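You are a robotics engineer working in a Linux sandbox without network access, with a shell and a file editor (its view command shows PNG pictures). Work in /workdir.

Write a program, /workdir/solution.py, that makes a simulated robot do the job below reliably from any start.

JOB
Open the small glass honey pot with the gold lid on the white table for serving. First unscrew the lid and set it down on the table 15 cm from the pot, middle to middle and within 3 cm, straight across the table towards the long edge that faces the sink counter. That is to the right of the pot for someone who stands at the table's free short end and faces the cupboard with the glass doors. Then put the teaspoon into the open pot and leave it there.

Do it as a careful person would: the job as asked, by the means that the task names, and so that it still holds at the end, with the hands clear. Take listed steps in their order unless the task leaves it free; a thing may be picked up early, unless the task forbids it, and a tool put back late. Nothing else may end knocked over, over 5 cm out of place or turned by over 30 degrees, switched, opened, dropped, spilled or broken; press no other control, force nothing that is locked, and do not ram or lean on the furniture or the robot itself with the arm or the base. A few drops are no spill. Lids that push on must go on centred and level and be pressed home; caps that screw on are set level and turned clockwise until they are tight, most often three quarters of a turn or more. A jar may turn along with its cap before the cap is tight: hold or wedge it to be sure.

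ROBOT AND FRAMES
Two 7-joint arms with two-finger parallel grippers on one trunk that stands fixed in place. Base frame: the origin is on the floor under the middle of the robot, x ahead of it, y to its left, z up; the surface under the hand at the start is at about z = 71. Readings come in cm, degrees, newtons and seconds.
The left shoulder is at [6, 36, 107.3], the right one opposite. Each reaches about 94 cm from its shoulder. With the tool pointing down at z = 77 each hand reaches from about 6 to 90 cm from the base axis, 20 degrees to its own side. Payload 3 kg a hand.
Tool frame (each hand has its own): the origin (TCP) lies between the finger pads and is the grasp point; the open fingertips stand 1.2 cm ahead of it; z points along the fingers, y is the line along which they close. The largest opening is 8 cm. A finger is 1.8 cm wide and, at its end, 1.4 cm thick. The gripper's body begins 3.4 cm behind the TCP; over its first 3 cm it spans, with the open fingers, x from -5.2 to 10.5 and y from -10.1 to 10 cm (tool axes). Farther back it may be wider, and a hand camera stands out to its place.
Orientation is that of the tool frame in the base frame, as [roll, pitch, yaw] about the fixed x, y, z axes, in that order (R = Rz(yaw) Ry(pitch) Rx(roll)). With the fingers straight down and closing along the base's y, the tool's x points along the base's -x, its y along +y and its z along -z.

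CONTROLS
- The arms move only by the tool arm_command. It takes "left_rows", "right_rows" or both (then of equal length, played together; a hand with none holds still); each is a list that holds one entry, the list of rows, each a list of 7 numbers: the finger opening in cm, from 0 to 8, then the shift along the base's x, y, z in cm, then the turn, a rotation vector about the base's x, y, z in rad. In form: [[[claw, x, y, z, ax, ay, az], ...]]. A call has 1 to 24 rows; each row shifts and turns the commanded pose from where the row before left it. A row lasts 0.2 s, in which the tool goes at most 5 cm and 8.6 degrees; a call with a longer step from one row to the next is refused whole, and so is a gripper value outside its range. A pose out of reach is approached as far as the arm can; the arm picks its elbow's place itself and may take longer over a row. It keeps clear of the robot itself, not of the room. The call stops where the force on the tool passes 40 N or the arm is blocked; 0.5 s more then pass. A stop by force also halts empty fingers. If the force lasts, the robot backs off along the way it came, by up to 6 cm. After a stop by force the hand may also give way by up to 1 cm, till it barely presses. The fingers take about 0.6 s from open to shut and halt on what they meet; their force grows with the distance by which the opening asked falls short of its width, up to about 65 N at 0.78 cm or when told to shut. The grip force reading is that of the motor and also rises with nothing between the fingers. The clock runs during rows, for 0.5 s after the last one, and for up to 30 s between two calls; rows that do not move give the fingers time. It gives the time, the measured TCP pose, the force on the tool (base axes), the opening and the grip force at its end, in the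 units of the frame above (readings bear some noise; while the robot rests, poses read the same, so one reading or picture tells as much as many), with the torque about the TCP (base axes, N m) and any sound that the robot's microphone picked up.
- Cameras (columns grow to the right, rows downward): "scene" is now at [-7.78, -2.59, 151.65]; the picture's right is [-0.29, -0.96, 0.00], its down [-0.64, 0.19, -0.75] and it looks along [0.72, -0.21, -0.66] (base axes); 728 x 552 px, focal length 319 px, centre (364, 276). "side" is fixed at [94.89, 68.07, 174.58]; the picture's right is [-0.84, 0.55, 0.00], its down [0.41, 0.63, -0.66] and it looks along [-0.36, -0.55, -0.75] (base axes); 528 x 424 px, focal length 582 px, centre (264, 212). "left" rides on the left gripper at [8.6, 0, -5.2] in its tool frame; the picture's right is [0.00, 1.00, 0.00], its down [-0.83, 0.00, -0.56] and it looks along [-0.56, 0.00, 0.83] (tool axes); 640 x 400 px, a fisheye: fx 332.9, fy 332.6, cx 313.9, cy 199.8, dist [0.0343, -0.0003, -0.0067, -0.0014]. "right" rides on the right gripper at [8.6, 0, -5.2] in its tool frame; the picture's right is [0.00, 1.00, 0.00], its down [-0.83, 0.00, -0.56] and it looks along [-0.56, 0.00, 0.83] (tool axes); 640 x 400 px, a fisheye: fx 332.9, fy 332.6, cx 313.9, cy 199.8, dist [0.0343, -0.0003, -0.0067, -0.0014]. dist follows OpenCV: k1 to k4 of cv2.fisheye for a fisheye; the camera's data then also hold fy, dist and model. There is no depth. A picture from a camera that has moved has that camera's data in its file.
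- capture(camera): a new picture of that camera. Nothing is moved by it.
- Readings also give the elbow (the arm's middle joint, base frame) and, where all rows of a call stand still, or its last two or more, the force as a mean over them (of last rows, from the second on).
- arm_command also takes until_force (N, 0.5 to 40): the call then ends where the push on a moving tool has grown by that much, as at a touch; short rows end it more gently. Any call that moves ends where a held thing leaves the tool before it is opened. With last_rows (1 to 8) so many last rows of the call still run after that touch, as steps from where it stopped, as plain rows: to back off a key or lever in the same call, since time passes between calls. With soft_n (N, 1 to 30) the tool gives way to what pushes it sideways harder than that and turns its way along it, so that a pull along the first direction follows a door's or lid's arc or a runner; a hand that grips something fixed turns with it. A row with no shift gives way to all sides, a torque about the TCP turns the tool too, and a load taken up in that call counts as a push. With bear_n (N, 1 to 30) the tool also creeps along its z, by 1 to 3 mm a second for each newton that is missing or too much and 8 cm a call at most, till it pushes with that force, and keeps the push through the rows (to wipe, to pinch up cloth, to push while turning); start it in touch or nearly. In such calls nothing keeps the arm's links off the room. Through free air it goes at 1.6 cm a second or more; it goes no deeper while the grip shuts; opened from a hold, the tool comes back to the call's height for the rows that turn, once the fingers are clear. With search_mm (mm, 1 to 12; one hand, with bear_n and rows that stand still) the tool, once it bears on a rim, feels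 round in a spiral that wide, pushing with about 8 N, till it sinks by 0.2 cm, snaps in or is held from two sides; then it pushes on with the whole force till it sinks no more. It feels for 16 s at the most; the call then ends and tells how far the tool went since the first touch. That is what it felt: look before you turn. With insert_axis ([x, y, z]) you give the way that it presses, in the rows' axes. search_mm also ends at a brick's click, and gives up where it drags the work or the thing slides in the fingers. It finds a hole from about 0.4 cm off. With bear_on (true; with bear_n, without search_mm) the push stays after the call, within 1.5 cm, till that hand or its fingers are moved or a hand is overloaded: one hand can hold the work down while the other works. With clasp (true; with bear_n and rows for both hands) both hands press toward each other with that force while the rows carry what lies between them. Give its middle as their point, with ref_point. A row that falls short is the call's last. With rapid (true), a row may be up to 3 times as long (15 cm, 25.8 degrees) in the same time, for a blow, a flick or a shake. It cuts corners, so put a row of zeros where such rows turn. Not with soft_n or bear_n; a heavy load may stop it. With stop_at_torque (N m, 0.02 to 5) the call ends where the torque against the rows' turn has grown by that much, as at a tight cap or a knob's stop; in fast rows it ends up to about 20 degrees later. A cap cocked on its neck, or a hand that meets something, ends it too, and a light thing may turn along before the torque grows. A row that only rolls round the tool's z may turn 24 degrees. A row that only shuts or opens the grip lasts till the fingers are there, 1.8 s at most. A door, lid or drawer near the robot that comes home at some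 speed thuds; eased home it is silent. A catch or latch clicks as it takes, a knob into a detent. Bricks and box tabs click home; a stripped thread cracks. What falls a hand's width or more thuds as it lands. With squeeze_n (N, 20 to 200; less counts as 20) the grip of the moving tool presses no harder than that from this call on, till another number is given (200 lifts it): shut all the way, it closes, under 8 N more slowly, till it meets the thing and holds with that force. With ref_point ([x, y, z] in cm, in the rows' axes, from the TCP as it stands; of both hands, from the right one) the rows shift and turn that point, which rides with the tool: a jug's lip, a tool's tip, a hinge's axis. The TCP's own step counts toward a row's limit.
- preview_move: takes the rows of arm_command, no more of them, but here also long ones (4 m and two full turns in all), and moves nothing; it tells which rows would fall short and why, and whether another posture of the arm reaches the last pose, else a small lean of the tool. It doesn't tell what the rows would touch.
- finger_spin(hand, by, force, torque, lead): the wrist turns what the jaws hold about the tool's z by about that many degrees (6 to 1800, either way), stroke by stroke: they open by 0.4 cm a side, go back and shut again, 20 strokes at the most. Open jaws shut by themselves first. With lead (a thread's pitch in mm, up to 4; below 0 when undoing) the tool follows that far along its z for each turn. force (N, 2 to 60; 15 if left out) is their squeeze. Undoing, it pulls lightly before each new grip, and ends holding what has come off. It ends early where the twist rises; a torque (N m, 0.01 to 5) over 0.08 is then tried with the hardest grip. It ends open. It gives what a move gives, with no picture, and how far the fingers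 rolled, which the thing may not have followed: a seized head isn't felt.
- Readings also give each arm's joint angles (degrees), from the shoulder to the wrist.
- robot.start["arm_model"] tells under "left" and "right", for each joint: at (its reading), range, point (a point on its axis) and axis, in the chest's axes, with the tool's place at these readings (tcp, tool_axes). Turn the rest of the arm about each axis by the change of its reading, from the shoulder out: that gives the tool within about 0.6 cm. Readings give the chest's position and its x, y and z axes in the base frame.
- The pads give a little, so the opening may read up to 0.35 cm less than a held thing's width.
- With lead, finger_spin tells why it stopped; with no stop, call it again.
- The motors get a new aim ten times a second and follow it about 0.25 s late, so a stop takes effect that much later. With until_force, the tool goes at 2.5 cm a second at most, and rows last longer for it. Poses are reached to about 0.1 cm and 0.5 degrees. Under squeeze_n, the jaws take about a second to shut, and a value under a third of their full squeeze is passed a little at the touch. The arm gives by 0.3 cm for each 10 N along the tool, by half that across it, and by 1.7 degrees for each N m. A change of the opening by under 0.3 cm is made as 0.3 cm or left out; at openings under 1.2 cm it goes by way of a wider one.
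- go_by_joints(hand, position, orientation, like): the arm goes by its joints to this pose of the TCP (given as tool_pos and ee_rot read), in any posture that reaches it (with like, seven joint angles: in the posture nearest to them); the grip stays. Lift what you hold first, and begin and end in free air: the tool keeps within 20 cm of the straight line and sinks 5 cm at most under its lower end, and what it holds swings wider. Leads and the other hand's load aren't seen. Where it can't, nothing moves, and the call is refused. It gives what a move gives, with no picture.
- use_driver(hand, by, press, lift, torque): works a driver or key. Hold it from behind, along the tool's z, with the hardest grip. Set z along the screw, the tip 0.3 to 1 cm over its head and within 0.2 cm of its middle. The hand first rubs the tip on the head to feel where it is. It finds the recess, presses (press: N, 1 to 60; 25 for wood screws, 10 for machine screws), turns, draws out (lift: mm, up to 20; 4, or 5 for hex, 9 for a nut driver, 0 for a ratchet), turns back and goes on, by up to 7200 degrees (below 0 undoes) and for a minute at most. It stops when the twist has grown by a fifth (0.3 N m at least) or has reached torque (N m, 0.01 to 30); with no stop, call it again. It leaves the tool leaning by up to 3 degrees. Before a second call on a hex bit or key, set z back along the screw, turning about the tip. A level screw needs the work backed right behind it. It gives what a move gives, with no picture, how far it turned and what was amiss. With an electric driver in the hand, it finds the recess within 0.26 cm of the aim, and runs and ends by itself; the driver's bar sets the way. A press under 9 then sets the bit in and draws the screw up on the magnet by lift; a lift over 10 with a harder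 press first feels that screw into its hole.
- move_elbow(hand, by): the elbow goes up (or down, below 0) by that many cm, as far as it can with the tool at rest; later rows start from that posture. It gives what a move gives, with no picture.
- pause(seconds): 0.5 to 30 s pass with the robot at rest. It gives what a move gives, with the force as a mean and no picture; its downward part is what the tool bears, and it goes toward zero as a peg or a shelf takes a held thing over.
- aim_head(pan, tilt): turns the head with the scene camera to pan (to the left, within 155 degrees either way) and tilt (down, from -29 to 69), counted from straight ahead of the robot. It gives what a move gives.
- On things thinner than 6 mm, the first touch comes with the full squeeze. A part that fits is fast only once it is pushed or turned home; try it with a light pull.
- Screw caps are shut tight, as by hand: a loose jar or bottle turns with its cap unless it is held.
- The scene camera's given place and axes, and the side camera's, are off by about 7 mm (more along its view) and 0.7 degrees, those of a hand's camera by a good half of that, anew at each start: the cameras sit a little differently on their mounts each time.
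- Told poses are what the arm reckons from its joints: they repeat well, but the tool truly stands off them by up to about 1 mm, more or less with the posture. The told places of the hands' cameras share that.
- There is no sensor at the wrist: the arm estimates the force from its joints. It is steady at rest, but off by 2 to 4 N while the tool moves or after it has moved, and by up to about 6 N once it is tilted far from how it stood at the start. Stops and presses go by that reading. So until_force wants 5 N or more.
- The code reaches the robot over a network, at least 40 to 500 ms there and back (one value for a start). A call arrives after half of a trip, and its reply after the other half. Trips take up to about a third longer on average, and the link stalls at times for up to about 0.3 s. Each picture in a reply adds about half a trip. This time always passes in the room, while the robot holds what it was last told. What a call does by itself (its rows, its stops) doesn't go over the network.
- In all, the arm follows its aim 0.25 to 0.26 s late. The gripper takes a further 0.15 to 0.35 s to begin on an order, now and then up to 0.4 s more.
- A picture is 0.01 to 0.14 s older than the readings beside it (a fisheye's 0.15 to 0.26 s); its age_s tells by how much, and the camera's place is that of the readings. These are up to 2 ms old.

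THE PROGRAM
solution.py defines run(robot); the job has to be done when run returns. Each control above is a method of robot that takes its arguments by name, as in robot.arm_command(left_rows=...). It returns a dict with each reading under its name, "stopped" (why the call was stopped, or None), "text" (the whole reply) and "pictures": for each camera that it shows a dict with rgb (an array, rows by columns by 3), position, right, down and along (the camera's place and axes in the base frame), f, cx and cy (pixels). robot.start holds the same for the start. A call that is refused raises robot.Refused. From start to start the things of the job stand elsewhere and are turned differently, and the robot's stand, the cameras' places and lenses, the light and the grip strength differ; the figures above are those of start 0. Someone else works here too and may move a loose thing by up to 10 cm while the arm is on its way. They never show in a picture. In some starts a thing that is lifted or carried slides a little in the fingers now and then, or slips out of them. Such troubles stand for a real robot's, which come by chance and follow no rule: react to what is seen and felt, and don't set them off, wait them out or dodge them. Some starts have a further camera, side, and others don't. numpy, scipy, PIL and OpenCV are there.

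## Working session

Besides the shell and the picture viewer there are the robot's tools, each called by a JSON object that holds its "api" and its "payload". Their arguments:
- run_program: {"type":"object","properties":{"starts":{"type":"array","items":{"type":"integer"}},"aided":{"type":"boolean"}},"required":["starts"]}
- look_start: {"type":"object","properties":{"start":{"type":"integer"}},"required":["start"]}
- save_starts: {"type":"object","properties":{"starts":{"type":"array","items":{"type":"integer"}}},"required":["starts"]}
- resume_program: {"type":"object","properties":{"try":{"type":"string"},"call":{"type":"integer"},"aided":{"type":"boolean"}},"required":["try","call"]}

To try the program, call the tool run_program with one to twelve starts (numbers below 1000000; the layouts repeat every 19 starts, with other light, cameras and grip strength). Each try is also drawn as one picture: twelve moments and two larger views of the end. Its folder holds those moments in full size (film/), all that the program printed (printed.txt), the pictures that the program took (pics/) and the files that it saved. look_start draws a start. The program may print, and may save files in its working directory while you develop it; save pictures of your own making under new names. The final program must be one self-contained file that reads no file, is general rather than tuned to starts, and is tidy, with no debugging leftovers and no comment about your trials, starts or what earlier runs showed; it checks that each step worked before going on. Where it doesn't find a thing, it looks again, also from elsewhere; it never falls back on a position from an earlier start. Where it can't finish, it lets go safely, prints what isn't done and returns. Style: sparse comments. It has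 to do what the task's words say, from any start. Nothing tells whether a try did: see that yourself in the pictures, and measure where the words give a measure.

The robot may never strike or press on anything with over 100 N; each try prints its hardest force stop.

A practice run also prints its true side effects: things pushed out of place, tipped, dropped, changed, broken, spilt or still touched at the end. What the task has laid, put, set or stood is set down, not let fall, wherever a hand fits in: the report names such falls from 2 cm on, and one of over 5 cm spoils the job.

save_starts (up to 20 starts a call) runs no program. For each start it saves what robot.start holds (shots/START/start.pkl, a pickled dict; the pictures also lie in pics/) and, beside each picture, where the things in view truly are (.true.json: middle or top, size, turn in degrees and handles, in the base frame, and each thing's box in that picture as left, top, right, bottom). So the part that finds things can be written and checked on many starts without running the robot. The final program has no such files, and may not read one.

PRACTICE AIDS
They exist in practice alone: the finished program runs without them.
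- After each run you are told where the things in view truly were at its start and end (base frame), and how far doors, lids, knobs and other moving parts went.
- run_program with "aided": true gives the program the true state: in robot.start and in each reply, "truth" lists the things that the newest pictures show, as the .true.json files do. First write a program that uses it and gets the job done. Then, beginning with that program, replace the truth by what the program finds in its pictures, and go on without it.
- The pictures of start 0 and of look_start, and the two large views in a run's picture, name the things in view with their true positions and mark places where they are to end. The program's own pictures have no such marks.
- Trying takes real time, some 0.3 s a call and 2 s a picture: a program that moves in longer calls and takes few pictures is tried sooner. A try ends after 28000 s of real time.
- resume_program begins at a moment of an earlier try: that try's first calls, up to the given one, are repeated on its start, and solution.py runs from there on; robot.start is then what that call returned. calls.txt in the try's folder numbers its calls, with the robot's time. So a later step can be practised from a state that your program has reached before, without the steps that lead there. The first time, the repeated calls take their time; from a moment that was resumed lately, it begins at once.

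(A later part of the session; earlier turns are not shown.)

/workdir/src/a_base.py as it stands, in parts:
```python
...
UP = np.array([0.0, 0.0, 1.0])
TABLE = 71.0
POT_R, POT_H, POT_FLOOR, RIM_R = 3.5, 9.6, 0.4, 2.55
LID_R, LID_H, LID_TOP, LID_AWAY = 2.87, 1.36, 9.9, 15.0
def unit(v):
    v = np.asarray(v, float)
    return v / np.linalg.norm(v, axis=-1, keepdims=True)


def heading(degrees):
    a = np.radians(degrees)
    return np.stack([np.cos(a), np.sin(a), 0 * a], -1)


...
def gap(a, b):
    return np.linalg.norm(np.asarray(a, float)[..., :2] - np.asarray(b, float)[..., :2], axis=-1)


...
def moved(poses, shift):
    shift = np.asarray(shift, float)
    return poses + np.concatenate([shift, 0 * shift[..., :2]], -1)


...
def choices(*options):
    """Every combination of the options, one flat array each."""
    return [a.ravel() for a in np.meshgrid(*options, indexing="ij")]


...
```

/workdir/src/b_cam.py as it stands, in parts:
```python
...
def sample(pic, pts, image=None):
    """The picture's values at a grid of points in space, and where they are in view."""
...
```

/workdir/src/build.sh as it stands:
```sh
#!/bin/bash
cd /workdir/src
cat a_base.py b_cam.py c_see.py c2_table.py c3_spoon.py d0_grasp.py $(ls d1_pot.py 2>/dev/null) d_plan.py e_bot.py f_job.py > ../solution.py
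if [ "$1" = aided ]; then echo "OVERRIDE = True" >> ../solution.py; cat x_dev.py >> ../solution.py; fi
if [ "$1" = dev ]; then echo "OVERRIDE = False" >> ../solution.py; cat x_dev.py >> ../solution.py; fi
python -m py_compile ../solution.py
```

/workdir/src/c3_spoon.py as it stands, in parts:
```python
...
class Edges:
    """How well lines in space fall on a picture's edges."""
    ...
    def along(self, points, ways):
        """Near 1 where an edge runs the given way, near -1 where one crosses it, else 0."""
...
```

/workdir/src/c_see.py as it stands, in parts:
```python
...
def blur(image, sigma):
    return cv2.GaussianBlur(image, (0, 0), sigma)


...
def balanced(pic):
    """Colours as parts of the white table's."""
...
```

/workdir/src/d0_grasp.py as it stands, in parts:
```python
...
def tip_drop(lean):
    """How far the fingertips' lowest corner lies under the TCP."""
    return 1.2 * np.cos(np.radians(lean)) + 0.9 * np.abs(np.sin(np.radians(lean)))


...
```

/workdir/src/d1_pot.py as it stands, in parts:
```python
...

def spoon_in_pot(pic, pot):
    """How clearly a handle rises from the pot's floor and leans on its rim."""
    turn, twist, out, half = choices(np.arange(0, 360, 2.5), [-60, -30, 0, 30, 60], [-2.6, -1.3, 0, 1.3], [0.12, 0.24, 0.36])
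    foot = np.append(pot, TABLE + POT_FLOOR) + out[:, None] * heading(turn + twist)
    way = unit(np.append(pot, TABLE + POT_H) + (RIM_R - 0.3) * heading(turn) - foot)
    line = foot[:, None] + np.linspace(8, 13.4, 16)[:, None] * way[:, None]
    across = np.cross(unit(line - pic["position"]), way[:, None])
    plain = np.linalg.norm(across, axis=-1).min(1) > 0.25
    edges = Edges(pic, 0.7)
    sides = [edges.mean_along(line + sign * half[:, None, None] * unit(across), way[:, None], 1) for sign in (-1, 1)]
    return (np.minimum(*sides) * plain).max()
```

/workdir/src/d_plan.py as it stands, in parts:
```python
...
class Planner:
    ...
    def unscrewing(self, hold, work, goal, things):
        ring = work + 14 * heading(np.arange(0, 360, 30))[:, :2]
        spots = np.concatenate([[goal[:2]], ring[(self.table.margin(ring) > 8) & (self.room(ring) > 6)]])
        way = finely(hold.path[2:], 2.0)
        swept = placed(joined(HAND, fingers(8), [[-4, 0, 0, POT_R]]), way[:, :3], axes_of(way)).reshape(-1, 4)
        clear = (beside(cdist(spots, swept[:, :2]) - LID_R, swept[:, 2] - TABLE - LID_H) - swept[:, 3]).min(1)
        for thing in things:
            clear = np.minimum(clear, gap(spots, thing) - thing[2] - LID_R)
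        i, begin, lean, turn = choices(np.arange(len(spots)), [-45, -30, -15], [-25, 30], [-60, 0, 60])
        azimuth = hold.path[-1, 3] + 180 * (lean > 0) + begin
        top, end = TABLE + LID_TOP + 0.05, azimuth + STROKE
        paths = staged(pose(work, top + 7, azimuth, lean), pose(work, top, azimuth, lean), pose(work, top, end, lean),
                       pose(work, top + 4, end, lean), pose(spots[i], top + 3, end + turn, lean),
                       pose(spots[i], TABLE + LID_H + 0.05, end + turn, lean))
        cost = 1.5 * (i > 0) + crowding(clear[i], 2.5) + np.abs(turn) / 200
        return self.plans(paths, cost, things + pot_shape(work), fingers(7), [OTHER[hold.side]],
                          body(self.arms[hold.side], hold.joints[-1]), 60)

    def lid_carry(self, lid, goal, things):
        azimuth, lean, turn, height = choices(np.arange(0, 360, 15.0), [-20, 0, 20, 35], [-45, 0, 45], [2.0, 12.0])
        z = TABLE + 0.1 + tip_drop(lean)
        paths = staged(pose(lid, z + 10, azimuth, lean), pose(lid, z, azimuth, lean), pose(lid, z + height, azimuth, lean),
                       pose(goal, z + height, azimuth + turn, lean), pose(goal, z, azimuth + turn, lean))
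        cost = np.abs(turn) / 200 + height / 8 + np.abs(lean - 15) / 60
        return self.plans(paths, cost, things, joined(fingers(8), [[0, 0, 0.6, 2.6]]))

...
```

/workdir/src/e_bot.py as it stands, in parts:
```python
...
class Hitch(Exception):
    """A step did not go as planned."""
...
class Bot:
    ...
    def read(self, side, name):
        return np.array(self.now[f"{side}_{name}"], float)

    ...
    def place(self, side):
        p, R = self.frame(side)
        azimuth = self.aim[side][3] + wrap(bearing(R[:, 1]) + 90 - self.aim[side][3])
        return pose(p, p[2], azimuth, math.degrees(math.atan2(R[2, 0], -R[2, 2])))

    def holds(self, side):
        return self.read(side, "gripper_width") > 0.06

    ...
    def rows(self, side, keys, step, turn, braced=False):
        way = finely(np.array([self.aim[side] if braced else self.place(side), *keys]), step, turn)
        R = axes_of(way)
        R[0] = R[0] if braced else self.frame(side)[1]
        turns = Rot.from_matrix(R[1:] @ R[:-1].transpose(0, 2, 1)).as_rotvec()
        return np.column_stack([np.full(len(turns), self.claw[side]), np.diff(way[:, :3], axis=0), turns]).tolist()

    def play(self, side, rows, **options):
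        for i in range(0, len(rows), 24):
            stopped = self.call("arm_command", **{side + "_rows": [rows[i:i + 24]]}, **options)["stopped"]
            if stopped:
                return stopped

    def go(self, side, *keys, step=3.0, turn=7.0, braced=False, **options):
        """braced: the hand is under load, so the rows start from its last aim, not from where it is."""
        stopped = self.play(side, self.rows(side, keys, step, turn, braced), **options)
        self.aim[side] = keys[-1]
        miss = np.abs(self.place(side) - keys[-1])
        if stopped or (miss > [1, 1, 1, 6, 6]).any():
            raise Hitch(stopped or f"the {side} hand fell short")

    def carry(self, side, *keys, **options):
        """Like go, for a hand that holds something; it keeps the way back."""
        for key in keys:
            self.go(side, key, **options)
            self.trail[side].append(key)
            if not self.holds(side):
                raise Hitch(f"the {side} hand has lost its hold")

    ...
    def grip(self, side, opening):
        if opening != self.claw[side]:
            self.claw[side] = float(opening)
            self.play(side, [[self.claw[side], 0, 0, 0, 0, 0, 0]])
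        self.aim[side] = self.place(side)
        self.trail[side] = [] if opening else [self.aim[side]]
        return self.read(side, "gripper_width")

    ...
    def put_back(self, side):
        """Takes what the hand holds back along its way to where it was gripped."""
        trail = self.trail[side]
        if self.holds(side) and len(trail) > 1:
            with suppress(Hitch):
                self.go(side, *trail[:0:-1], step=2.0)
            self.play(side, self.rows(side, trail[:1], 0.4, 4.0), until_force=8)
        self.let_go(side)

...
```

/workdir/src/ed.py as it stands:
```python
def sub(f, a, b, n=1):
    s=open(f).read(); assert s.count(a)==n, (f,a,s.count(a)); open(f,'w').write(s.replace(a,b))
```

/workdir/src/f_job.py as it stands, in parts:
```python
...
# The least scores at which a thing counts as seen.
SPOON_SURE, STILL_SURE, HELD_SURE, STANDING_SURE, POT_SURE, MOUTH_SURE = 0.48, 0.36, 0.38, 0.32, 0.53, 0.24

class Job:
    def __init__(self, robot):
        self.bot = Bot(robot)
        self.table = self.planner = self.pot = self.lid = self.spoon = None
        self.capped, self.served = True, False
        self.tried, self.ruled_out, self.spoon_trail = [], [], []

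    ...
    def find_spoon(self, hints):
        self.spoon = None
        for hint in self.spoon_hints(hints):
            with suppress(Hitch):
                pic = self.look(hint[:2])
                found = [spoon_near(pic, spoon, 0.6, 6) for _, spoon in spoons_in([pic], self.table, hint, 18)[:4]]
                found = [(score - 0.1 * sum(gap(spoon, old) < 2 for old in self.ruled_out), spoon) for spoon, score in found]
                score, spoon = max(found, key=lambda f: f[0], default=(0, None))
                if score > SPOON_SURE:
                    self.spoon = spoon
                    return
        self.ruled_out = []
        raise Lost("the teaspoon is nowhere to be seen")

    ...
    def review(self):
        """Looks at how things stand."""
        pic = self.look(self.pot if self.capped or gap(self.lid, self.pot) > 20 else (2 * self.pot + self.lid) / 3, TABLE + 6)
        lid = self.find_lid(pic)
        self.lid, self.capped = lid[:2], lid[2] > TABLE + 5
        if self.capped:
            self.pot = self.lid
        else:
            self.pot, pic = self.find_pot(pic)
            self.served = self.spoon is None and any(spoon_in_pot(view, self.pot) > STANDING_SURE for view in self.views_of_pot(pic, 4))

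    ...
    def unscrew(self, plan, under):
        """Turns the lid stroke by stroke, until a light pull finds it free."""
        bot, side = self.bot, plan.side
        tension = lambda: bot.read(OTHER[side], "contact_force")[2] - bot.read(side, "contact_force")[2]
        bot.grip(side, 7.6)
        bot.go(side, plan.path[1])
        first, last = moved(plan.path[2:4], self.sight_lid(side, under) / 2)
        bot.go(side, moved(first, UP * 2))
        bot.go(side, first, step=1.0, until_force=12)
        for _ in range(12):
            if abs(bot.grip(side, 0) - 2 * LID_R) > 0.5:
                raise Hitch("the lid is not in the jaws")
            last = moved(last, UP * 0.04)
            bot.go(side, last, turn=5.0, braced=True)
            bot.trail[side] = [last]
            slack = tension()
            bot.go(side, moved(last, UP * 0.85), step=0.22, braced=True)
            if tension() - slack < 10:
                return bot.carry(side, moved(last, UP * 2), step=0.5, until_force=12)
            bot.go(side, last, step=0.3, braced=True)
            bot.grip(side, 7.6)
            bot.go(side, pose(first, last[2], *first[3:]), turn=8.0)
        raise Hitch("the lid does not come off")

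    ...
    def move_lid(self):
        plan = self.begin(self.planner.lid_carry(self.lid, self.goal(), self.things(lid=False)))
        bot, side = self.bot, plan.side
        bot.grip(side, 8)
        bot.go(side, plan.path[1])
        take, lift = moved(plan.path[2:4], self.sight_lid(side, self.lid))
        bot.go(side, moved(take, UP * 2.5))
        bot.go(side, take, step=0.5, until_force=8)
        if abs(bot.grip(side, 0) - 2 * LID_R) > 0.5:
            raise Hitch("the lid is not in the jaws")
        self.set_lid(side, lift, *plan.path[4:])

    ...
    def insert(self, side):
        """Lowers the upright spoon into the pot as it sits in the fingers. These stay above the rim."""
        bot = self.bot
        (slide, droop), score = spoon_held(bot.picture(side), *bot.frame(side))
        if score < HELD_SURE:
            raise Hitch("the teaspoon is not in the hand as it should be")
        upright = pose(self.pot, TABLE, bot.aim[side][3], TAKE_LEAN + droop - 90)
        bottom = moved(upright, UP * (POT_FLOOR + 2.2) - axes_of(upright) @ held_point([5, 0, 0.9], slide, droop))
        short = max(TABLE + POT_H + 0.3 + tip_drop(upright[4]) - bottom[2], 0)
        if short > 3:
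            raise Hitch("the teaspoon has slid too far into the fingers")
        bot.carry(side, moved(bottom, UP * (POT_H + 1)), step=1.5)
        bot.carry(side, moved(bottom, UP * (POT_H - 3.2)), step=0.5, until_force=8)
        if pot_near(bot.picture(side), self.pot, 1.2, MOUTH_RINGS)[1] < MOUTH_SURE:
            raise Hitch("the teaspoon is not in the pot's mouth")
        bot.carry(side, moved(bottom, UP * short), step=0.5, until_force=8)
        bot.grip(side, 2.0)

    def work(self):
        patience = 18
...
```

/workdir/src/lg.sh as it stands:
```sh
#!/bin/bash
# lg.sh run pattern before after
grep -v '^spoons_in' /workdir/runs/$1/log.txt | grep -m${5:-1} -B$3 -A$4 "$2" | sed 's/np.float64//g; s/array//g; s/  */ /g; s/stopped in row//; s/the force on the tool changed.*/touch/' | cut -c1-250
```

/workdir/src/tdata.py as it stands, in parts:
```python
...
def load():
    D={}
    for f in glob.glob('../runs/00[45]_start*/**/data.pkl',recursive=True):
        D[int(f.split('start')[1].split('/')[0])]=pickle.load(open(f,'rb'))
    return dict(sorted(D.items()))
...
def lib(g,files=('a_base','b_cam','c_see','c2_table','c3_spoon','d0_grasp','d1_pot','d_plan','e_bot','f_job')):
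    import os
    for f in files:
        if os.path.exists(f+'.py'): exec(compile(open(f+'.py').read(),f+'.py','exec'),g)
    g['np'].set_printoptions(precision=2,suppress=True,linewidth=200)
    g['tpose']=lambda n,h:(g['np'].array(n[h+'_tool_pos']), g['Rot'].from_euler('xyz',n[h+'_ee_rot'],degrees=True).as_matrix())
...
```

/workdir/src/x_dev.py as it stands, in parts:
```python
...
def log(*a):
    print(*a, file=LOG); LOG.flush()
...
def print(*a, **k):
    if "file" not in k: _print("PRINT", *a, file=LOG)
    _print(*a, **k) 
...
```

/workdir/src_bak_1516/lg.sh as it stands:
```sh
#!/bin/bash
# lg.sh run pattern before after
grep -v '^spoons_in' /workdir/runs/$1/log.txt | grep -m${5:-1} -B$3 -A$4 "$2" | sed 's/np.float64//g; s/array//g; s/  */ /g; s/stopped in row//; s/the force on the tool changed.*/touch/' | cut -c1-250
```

View /workdir/view/m.png

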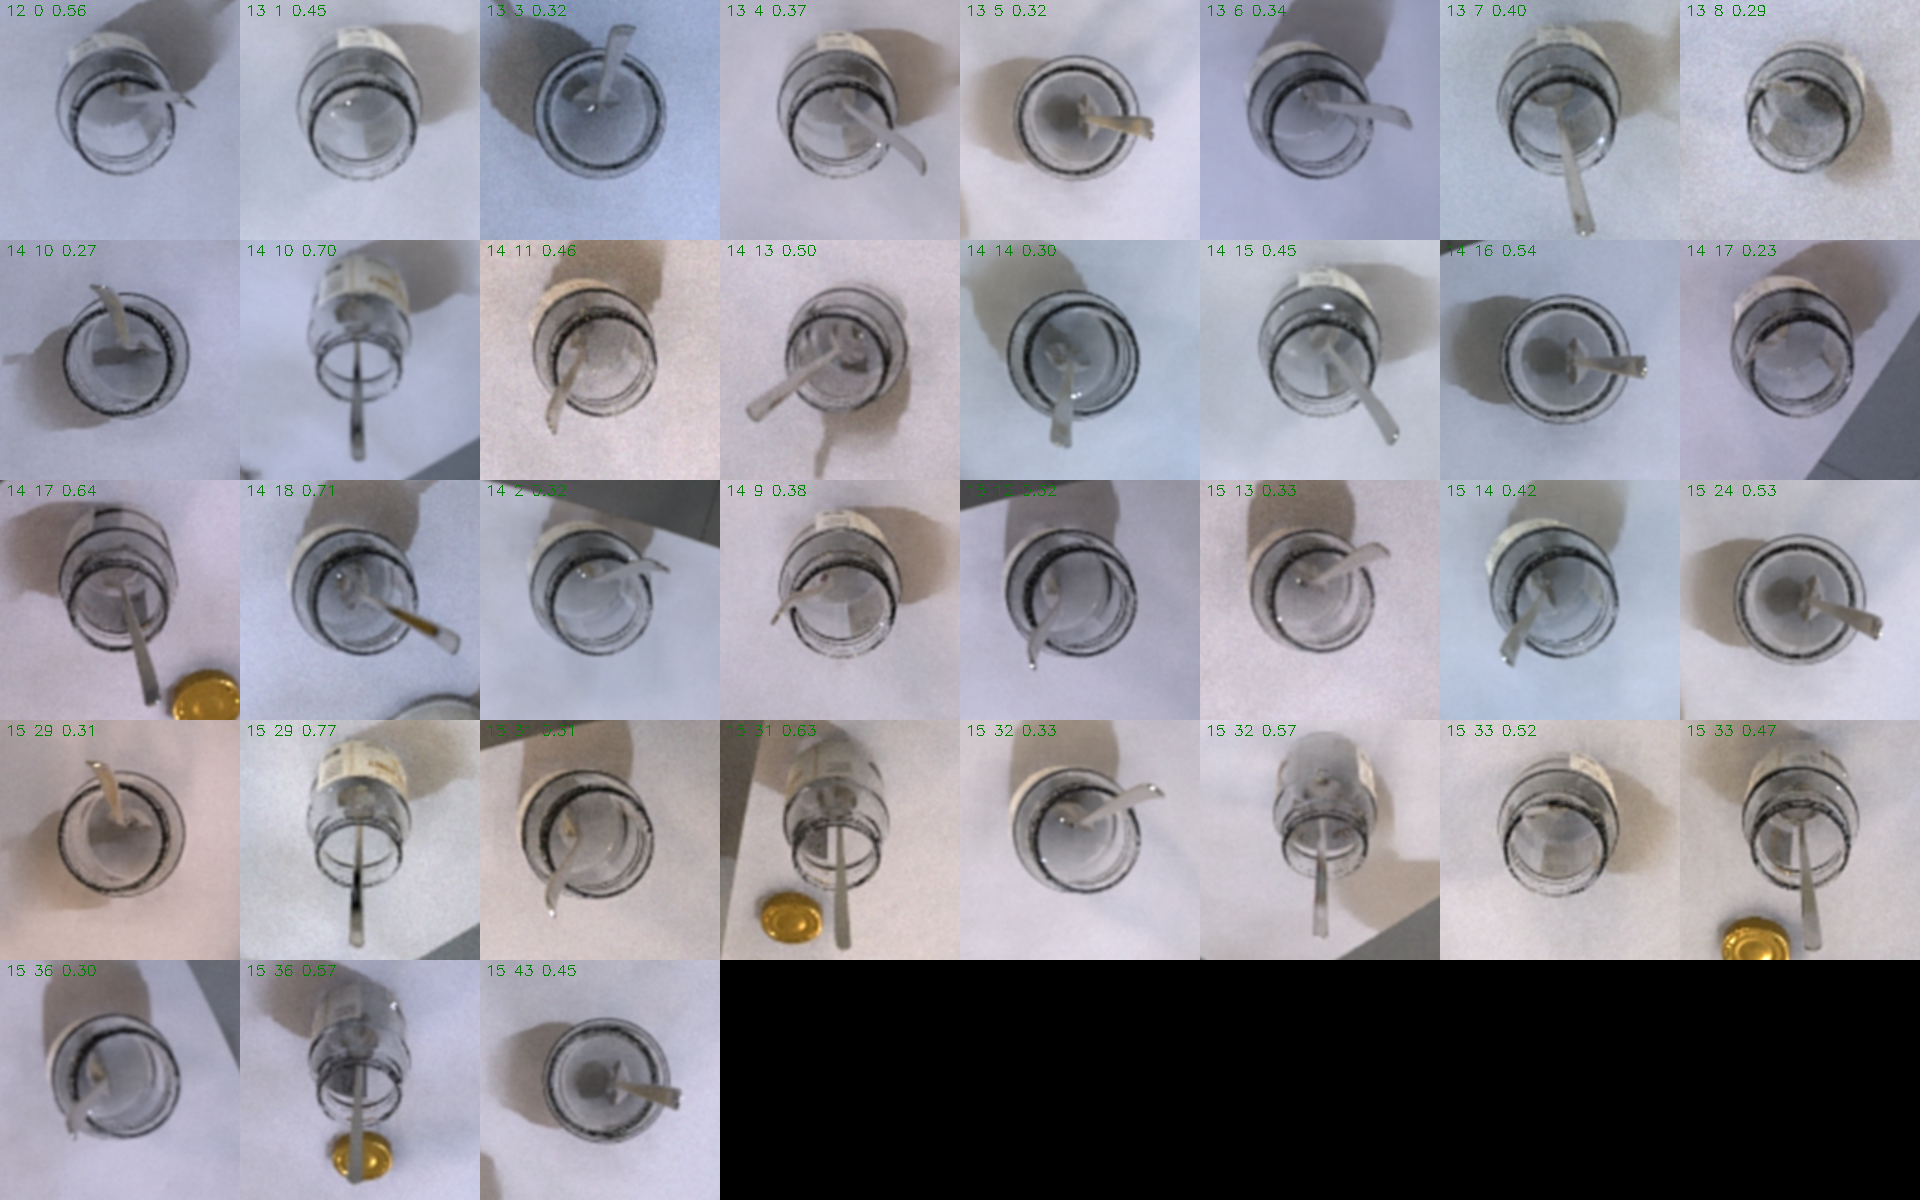

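```bash
cd /workdir/src; cat > t20.py <<'EOF'
from tdata import *
import sys,pickle
lib(globals())
A=pickle.load(open('/tmp/inpot.pkl','rb'))
def v2(pic,pot,lo,hi,sinmin,mode,cap):
    turn, twist, out = choices(np.arange(0, 360, 2.0), [-60, -30, 0, 30, 60], [-2.6, -1.3, 0, 1.3])
    foot = np.append(pot, TABLE + POT_FLOOR) + out[:, None] * heading(turn + twist)
    way = unit(np.append(pot, TABLE + POT_H) + (RIM_R - 0.3) * heading(turn) - foot)
    line = foot[:, None] + np.linspace(lo, hi, 16)[:, None] * way[:, None]
    across = np.cross(unit(line - pic["position"]), way[:, None])
    plain = np.linalg.norm(across, axis=-1).min(1) > sinmin
    light = np.log(blur(balanced(pic),0.6).mean(2)+0.15)
    l,c,r=[sample(pic,line+k*unit(across),light)[0] for k in (-0.55,0,0.55)]
    dark=np.minimum(l,r)-c; bright=c-np.maximum(l,r)
    ridge=np.clip((dark if mode[0]=='d' else np.maximum(dark,bright))/cap,-0.5,1)
    if mode[1]=='e':
        e=Edges(pic,0.7)
        ed=np.minimum(*[np.max([e.along(line+s*h*unit(across),way[:,None]) for h in (0.15,0.3)],0) for s in (-1,1)])
        ridge=(ridge+ed)/2
    return (ridge.mean(1)*plain).max()
ob=[d for d in A if gap(d['pic']['position'],d['truth']['honey jar'])>17]
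print(sum(d['in'] for d in ob),len(ob))
for args in [(lo,hi,s,m,c) for lo,hi in ((7,13.2),(9.5,13.2)) for s in (0.3,0.5) for m in ('d-','de','be') for c in (0.08,)]:
    S={id(d):v2(d['pic'],d['truth']['honey jar'][:2]+[.1,-.1],*args) for d in A}
    print(args,'obl in',np.sort([S[id(d)] for d in ob if d['in']])[:4],'top in',np.percentile([S[id(d)] for d in A if d['in'] and not any(d is o for o in ob)],[25,50,75]),'out',np.sort([S[id(d)] for d in A if not d['in']])[-5:])
EOF
python t20.py
```

```text
5 12
(7, 13.2, 0.3, 'd-', 0.08) obl in [0.65 0.98 1.   1.  ] top in [0.45 0.56 0.78] out [0.9  0.91 0.99 1.   1.  ]
(7, 13.2, 0.3, 'de', 0.08) obl in [0.38 0.69 0.77 0.85] top in [0.21 0.31 0.51] out [0.66 0.66 0.75 0.77 0.8 ]
(7, 13.2, 0.3, 'be', 0.08) obl in [0.57 0.69 0.82 0.85] top in [0.46 0.52 0.58] out [0.66 0.66 0.75 0.77 0.8 ]
(7, 13.2, 0.5, 'd-', 0.08) obl in [0.56 0.95 0.98 1.  ] top in [0.2  0.26 0.57] out [0.42 0.51 0.53 0.58 0.59]
(7, 13.2, 0.5, 'de', 0.08) obl in [0.38 0.69 0.77 0.85] top in [0.   0.07 0.29] out [0.15 0.17 0.29 0.44 0.49]
(7, 13.2, 0.5, 'be', 0.08) obl in [0.57 0.69 0.82 0.85] top in [0.16 0.32 0.53] out [0.31 0.32 0.37 0.46 0.5 ]
(9.5, 13.2, 0.3, 'd-', 0.08) obl in [0.75 0.99 1.   1.  ] top in [0.58 0.76 0.88] out [0.92 1.   1.   1.   1.  ]
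(9.5, 13.2, 0.3, 'de', 0.08) obl in [0.43 0.7  0.87 0.9 ] top in [0.3  0.48 0.61] out [0.64 0.74 0.75 0.77 0.78]
(9.5, 13.2, 0.3, 'be', 0.08) obl in [0.66 0.75 0.89 0.9 ] top in [0.47 0.54 0.63] out [0.64 0.74 0.75 0.77 0.78]
(9.5, 13.2, 0.5, 'd-', 0.08) obl in [0.45 0.99 1.   1.  ] top in [0.19 0.33 0.62] out [0.33 0.33 0.34 0.6  0.64]
(9.5, 13.2, 0.5, 'de', 0.08) obl in [0.33 0.7  0.83 0.89] top in [0.09 0.25 0.46] out [0.17 0.17 0.25 0.27 0.48]
(9.5, 13.2, 0.5, 'be', 0.08) obl in [0.66 0.7  0.85 0.89] top in [0.33 0.43 0.53] out [0.31 0.33 0.34 0.36 0.53]
```

```bash
cd /workdir/src; ./lg.sh 013_start4 "passed its" 6 4; grep -h "passed its" ../runs/01[2-5]*/log.txt | grep STOP | cut -c1-140
```

```text
 65 124s arm_c right n3 [ 70.56 -9.43 81.77 -30.19 -25.5 ] w 5.82 F [ 0.4 -2.1 -1.6] q [ 18. 56. -0. 68. 20. 74. -141.]
PRINT stroke 4 pull 0.6
 66 125s arm_c right n3 [ 70.61 -9.46 83.23 -30.3 -24.8 ] w 5.82 F [-0.2 -1.3 -1.3] q [ 18. 54. -0. 69. 19. 75. -140.]
 67 126s arm_c right n1 [ 70.57 -9.49 84.85 -29.8 -24.8 ] w 5.82 F [ 0.5 -2.4 -0.6] q [ 18. 53. -0. 69. 19. 76. -140.]
 68 129s arm_c right n9 [ 59.89 -19.93 84.04 -90.1 -25.1 ] w 5.82 F [ 0.8 -1.2 -1.2] q [ 16. 24. -3. 125. 48. 35. -118.]
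 69 131s arm_c right n6 [ 59.91 -19.79 73.87 -90. -25.1 ] w 5.82 F [ 1.3 -1.9 2. ] q [ 14. 38. 0. 119. 58. 29. -128.]
 70 135s arm_c right n18 [ 59.9 -20.01 72.53 -90.06 -25.1 ] w 5.82 F [ 1.4 -0.2 -0.6] q [ 14. 40. 1. 118. 58. 28. -130.] STOP  14 (right hand): the force on the tool passed its limit at 40 N (the readings are from after th
 71 136s arm_c right n1 [ 59.9 -20.01 72.53 -90.06 -25.1 ] w 7.62 F [ 0.9 -0.9 -0.7] q [ 14. 40. 1. 118. 58. 28. -130.]
 72 137s arm_c right n2 [ 59.89 -19.93 74.58 -90.06 -25.1 ] w 7.62 F [ 2.1 -1.7 0.2] q [ 14. 37. 0. 120. 57. 29. -127.]
 73 140s arm_c right n7 [ 59.88 -20.08 100.91 -90.08 -25. ] w 7.62 F [ 0.2 -2.7 -1.1] q [ 17. 5. -6. 124. 33. 51. -100.]
 74 143s go_by right n [ 40.01 -44.03 106.02 -180.1 -0. ] w 7.62 F [ 1.4 -0.6 0.2] q [ -6. -36. -7. 154. -4. 62. -10.]
    70 135s arm_c right n18 [ 59.9  -20.01  72.53 -90.06 -25.1 ] w 5.82 F [ 1.4 -0.2 -0.6] q [  14.   40.    1.  118.   58.   28. -130.] STO
    210 355s arm_c left n1 [ 88.96  20.81  72.47 -20.9   20.1 ] w 2.0 F [ 0.3 -1.4 -1.3] q [   0.   86.   23.   39.  -26.   39. -185.] STOP 
    175 289s arm_c left n1 [ 84.4   17.46  72.55 105.03 -19.6 ] w 1.95 F [-1.7 -0.4  0.7] q [  7.  77.   7.  48.  15.  48. -76.] STOP stoppe
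    96 167s arm_c left n5 [ 69.83 -13.85  72.51 330.03  20.  ] w 8.0 F [ 1.5 -0.1 -0.6] q [  37.   71.    1.   64.   -8.   26. -166.] STOP s
```

```bash
cd /workdir/src; python - <<'EOF'
from ed import sub
s=open('d1_pot.py').read()
s=s[:s.index('def spoon_in_pot')]+'''def spoon_in_pot(pic, pot):
    """How clearly a handle rises from the pot's floor and leans on its rim: a narrow ridge, seen from its side."""
    turn, twist, out = choices(np.arange(0, 360, 2.0), [-60, -30, 0, 30, 60], [-2.6, -1.3, 0, 1.3])
    foot = np.append(pot, TABLE + POT_FLOOR) + out[:, None] * heading(turn + twist)
    way = unit(np.append(pot, TABLE + POT_H) + (RIM_R - 0.3) * heading(turn) - foot)[:, None]
    line = foot[:, None] + np.linspace(7, 13.2, 16)[:, None] * way
    across = np.cross(unit(line - pic["position"]), way)
    plain, across = np.linalg.norm(across, axis=-1).min(1) > 0.5, unit(across)
    light, edges = np.log(blur(balanced(pic), 0.6).mean(2) + 0.15), Edges(pic, 0.7)
    left, middle, right = (sample(pic, line + k * across, light)[0] for k in (-0.55, 0, 0.55))
    ridge = np.clip(np.maximum(np.minimum(left, right) - middle, middle - np.maximum(left, right)) / 0.08, -0.5, 1)
    flanks = [np.maximum(edges.along(line + k * across, way), edges.along(line + 2 * k * across, way)) for k in (-0.15, 0.15)]
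    return ((ridge + np.minimum(*flanks)).mean(1) * plain).max() / 2
'''
open('d1_pot.py','w').write(s)
sub('f_job.py','0.48, 0.36, 0.38, 0.32, 0.53, 0.24','0.48, 0.36, 0.38, 0.58, 0.53, 0.24')
sub('f_job.py','self.capped, self.served = True, False','self.capped, self.off_table, self.served = True, False, False')
sub('f_job.py','self.served = self.spoon is None and any(','self.served = self.off_table and any(')
sub('f_job.py','''                    self.spoon = spoon
                    return
        self.ruled_out = []
''','''                    self.spoon, self.off_table = spoon, False
                    return
        self.ruled_out, self.off_table = [], True
''')
sub('f_job.py','''        bot.grip(side, 2.0)
''','''        bot.grip(side, 2.0)
        self.off_table = True
''')
sub('f_job.py','''            if tension() - slack < 10:
                return bot.carry(side, moved(last, UP * 2), step=0.5, until_force=12)
''','''            if tension() - slack < 10:
                with suppress(Hitch):
                    return bot.carry(side, moved(last, UP * 2), step=0.4, until_force=15)
            if not bot.holds(side):
                raise Hitch("the lid has slipped from the jaws")
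''')
sub('f_job.py','''        bot.go(side, moved(take, UP * 2.5))
        bot.go(side, take, step=0.5, until_force=8)
''','''        bot.go(side, moved(take, UP * 2))
        bot.go(side, take, step=0.2, until_force=8)
''')
sub('d_plan.py','z = TABLE + 0.1 + tip_drop(lean)','z = TABLE + 0.25 + tip_drop(lean)')
sub('d_plan.py','TABLE + LID_TOP + 0.05','TABLE + LID_TOP + 0.2')
sub('d_plan.py','TABLE + LID_H + 0.05','TABLE + LID_H + 0.2')
sub('e_bot.py','''        if self.holds(side) and len(trail) > 1:
            with suppress(Hitch):
                self.go(side, *trail[:0:-1], step=2.0)
            self.play(side, self.rows(side, trail[:1], 0.4, 4.0), until_force=8)
''','''        if self.holds(side) and np.abs(self.place(side) - trail[0])[:3].max() > 0.6:
            with suppress(Hitch):
                self.go(side, *trail[:0:-1], moved(trail[0], UP * 0.4), step=1.5)
            self.play(side, self.rows(side, trail[:1], 0.2, 4.0), until_force=8)
''')
EOF
./build.sh dev
```

```text
(no output)
```

{"api": "run_program", "payload": {"starts": [25,35,29,36,19,20,21,22,23,26,27,28], "aided": true}}

```text
start 25: the program ran to its end; ended at 292 s after 161 calls; force stops 0; side effects: none; picture: runs/016_start25/film.png
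truly, at the start (base frame, cm): honey jar middle [73.7, 18.3, 75.8], turned -135.0 degrees; lid middle [73.7, 18.3, 80.2], turned -135.0 degrees; teaspoon middle [73.4, -5.1, 71.7], turned -26.0 degrees; honey jar top [73.7, 18.3, 71.4], turned -135.0 degrees
truly, at the end (base frame, cm): honey jar middle [73.8, 18.2, 75.8], turned -135.0 degrees; lid middle [62.9, 7.5, 71.7], turned 163.0 degrees; work table top [126.2, -39.2, 71.0], turned -135.0 degrees; teaspoon middle [73.8, 19.7, 78.2], turned -84.0 degrees; honey jar top [73.8, 18.2, 71.4], turned -135.0 degrees
Done.

start 35: the program ran to its end; ended at 319 s after 159 calls; force stops 0; side effects: none; picture: runs/016_start35/film.png
truly, at the start (base frame, cm): honey jar middle [90.4, 16.4, 75.8], turned -135.0 degrees; lid middle [90.4, 16.4, 80.2], turned -135.0 degrees; teaspoon middle [70.4, 11.4, 71.7], turned 76.0 degrees; honey jar top [90.4, 16.4, 71.4], turned -135.0 degrees
truly, at the end (base frame, cm): honey jar middle [89.9, 16.4, 75.8], turned -137.0 degrees; lid middle [79.0, 5.7, 71.7], turned 103.0 degrees; work table top [122.7, -42.8, 71.0], turned -135.0 degrees; teaspoon middle [90.9, 15.2, 78.2], turned 121.0 degrees; honey jar top [89.9, 16.4, 71.4], turned -137.0 degrees
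Done.

start 29: the program ran to its end; ended at 321 s after 185 calls; force stops 0; side effects: none; picture: runs/016_start29/film.png
truly, at the start (base frame, cm): honey jar middle [85.5, 5.7, 75.8], turned -135.0 degrees; lid middle [85.5, 5.7, 80.2], turned -135.0 degrees; work table top [126.2, -46.3, 71.0], turned -135.0 degrees; teaspoon middle [89.4, -6.4, 71.7], turned 172.0 degrees; honey jar top [85.5, 5.7, 71.4], turned -135.0 degrees
truly, at the end (base frame, cm): honey jar middle [85.4, 5.7, 75.8], turned -135.0 degrees; lid middle [74.9, -5.0, 71.7], turned 165.0 degrees; work table top [126.2, -46.3, 71.0], turned -135.0 degrees; teaspoon middle [86.9, 6.0, 78.2], turned -169.0 degrees; honey jar top [85.4, 5.7, 71.4], turned -135.0 degrees
Done.

start 36: the program ran to its end; ended at 289 s after 178 calls; force stops 0; side effects: none; picture: runs/016_start36/film.png
truly, at the start (base frame, cm): honey jar middle [64.9, 1.7, 75.8], turned -90.0 degrees; lid middle [64.9, 1.7, 80.2], turned -90.0 degrees; teaspoon middle [76.7, 4.1, 71.7], turned 77.0 degrees; honey jar top [64.9, 1.7, 71.4], turned -90.0 degrees
truly, at the end (base frame, cm): honey jar middle [65.0, 1.7, 75.8], turned -89.0 degrees; lid middle [64.9, -13.6, 71.7], turned -151.0 degrees; work table top [122.0, -18.5, 71.0], turned -90.0 degrees; teaspoon middle [65.7, 3.1, 78.2], turned -119.0 degrees; honey jar top [65.0, 1.7, 71.4], turned -89.0 degrees
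Looking again: stopped in row 3 (left hand): the held thing left the tool; the commanded pose is now the measured one
Done.

start 19: the program ran to its end; ended at 556 s after 326 calls; force stops 0; side effects: none; picture: runs/016_start19/film.png
truly, at the start (base frame, cm): honey jar middle [60.2, 8.1, 75.8], turned -135.0 degrees; lid middle [60.2, 8.1, 80.2], turned -135.0 degrees; work table top [119.2, -39.2, 71.0], turned -135.0 degrees; teaspoon middle [77.6, 2.8, 71.7], turned 83.0 degrees; honey jar top [60.2, 8.1, 71.4], turned -135.0 degrees; plastic cup middle [82.0, -31.0, 76.0], turned -135.0 degrees; plastic cup middle [87.6, -22.5, 76.0], turned -95.0 degrees; jug lid middle [101.1, -36.0, 88.2], turned -35.0 degrees; plastic cup middle [96.8, -17.6, 76.0], turned -55.0 degrees
truly, at the end (base frame, cm): honey jar middle [60.3, 8.0, 75.8], turned -135.0 degrees; lid middle [49.7, -2.6, 71.7], turned 166.0 degrees; work table top [119.2, -39.2, 71.0], turned -135.0 degrees; teaspoon middle [61.5, 6.6, 78.3], turned 138.0 degrees; honey jar top [60.3, 8.0, 71.4], turned -135.0 degrees
Looking again: the teaspoon is not in the hand as it should be
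Looking again: the teaspoon is not in the hand as it should be
Looking again: the teaspoon is not in the hand as it should be
Looking again: stopped in row 3 (right hand): the held thing left the tool; the commanded pose is now the measured one
Looking again: the teaspoon is not in the hand as it should be
Looking again: the teaspoon is not in the jaws as it should be
Done.

start 20: the program ran to its end; ended at 291 s after 184 calls; force stops 0; side effects: none; picture: runs/016_start20/film.png
truly, at the start (base frame, cm): honey jar middle [69.0, 0.4, 75.8], turned -135.0 degrees; lid middle [69.0, 0.4, 80.2], turned -135.0 degrees; teaspoon middle [83.4, 13.3, 71.7], turned 81.0 degrees; honey jar top [69.0, 0.4, 71.4], turned -135.0 degrees
truly, at the end (base frame, cm): honey jar middle [69.1, 0.4, 75.8], turned -135.0 degrees; lid middle [58.7, -10.1, 71.7], turned 106.0 degrees; work table top [126.2, -46.3, 71.0], turned -135.0 degrees; teaspoon middle [68.4, -0.9, 78.2], turned 62.0 degrees; honey jar top [69.1, 0.4, 71.4], turned -135.0 degrees
Looking again: the teaspoon is not where it lay
Done.

start 21: the program ran to its end; ended at 340 s after 184 calls; force stops 0; side effects: none; picture: runs/016_start21/film.png
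truly, at the start (base frame, cm): honey jar middle [52.8, 4.0, 75.8], turned -135.0 degrees; lid middle [52.8, 4.0, 80.2], turned -135.0 degrees; work table top [119.1, -46.3, 71.0], turned -135.0 degrees; teaspoon middle [82.0, -3.7, 71.7], turned -124.0 degrees; honey jar top [52.8, 4.0, 71.4], turned -135.0 degrees; plastic cup middle [80.6, -36.8, 76.0], turned -135.0 degrees; plastic cup middle [86.3, -28.3, 76.0], turned -95.0 degrees
truly, at the end (base frame, cm): honey jar middle [52.7, 4.0, 75.8], turned -135.0 degrees; lid middle [41.9, -6.6, 71.7], turned 161.0 degrees; work table top [119.1, -46.3, 71.0], turned -135.0 degrees; teaspoon middle [52.1, 5.4, 78.2], turned -77.0 degrees; honey jar top [52.7, 4.0, 71.4], turned -135.0 degrees
Done.

start 22: the program ran to its end; ended at 881 s after 547 calls; force stops 0; side effects: teaspoon on the floor; picture: runs/016_start22/film.png
truly, at the start (base frame, cm): honey jar middle [81.2, 11.8, 75.8], turned -135.0 degrees; lid middle [81.2, 11.8, 80.2], turned -135.0 degrees; teaspoon middle [91.0, 26.8, 71.7], turned -47.0 degrees; honey jar top [81.2, 11.8, 71.4], turned -135.0 degrees; plastic cup middle [80.8, -29.8, 76.0], turned -135.0 degrees; plastic cup middle [86.4, -21.3, 76.0], turned -95.0 degrees
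truly, at the end (base frame, cm): honey jar middle [81.4, 11.6, 75.8], turned -137.0 degrees; lid middle [71.0, 0.8, 71.7], turned 163.0 degrees; teaspoon middle [57.9, 49.3, 0.7], turned -110.0 degrees; honey jar top [81.4, 11.6, 71.4], turned -137.0 degrees
Looking again: stopped in row 8 (left hand): the held thing left the tool; the commanded pose is now the measured one
Looking again: the teaspoon is nowhere to be seen
Looking again: the teaspoon is nowhere to be seen
Looking again: the teaspoon is nowhere to be seen
Not done: putting the teaspoon into the pot

start 23: the program ran to its end; ended at 348 s after 212 calls; force stops 0; side effects: none; picture: runs/016_start23/film.png
truly, at the start (base frame, cm): honey jar middle [70.6, -9.4, 75.8], turned -135.0 degrees; lid middle [70.6, -9.4, 80.2], turned -135.0 degrees; work table top [119.2, -46.3, 71.0], turned -135.0 degrees; teaspoon middle [69.1, 10.1, 71.7], turned 106.0 degrees; honey jar top [70.6, -9.4, 71.4], turned -135.0 degrees
truly, at the end (base frame, cm): honey jar middle [70.6, -9.3, 75.8], turned -135.0 degrees; lid middle [60.0, -20.0, 71.7], turned 106.0 degrees; work table top [119.2, -46.3, 71.0], turned -135.0 degrees; teaspoon middle [70.3, -10.8, 78.2], turned 68.0 degrees; honey jar top [70.6, -9.3, 71.4], turned -135.0 degrees
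Looking again: the teaspoon is not where it lay
Done.

start 26: the program ran to its end; ended at 447 s after 244 calls; force stops 1, the hardest at 53 N; side effects: none; picture: runs/016_start26/film.png
truly, at the start (base frame, cm): honey jar middle [73.1, -15.7, 75.8], turned -135.0 degrees; lid middle [73.1, -15.7, 80.2], turned -135.0 degrees; work table top [119.1, -46.3, 71.0], turned -135.0 degrees; teaspoon middle [75.7, 9.5, 71.7], turned -128.0 degrees; honey jar top [73.1, -15.7, 71.4], turned -135.0 degrees
truly, at the end (base frame, cm): honey jar middle [73.2, -15.5, 75.8], turned -119.0 degrees; lid middle [63.0, -26.8, 71.7], turned 121.0 degrees; work table top [119.1, -46.3, 71.0], turned -135.0 degrees; teaspoon middle [75.0, -15.6, 78.3], turned -163.0 degrees; honey jar top [73.2, -15.5, 71.4], turned -119.0 degrees
Looking again: stopped in row 5 (right hand): the force on the tool passed its limit at 53 N (the readings are from after the stop) (hand on the other arm); the commanded pose is now the measured one
Looking again: the teaspoon is not where it lay
Done.

start 27: the program ran to its end; ended at 287 s after 167 calls; force stops 0; side effects: none; picture: runs/016_start27/film.png
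truly, at the start (base frame, cm): honey jar middle [78.7, -2.3, 75.8], turned -135.0 degrees; lid middle [78.7, -2.3, 80.2], turned -135.0 degrees; work table top [122.7, -42.8, 71.0], turned -135.0 degrees; teaspoon middle [79.0, 24.8, 71.7], turned -16.0 degrees; honey jar top [78.7, -2.3, 71.4], turned -135.0 degrees
truly, at the end (base frame, cm): honey jar middle [78.8, -2.3, 75.8], turned -135.0 degrees; lid middle [68.1, -12.9, 71.7], turned 164.0 degrees; work table top [122.7, -42.8, 71.0], turned -135.0 degrees; teaspoon middle [79.0, -3.9, 78.2], turned 89.0 degrees; honey jar top [78.8, -2.3, 71.4], turned -135.0 degrees
Done.

start 28: the program ran to its end; ended at 487 s after 295 calls; force stops 0; side effects: none; picture: runs/016_start28/film.png
truly, at the start (base frame, cm): honey jar middle [74.3, -11.8, 75.8], turned -135.0 degrees; lid middle [74.3, -11.8, 80.2], turned -135.0 degrees; work table top [122.7, -49.8, 71.0], turned -135.0 degrees; teaspoon middle [82.5, 11.4, 71.7], turned -28.0 degrees; honey jar top [74.3, -11.8, 71.4], turned -135.0 degrees; plastic cup middle [80.8, -37.0, 76.0], turned -135.0 degrees
truly, at the end (base frame, cm): honey jar middle [75.0, -11.8, 75.8], turned -131.0 degrees; lid middle [64.7, -22.1, 71.7], turned 164.0 degrees; work table top [122.7, -49.8, 71.0], turned -135.0 degrees; teaspoon middle [75.0, -13.4, 78.2], turned 91.0 degrees; honey jar top [75.0, -11.8, 71.4], turned -131.0 degrees
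Looking again: stopped in row 6 (right hand): the held thing left the tool; the commanded pose is now the measured one
Looking again: the teaspoon is nowhere to be seen
Done.
```

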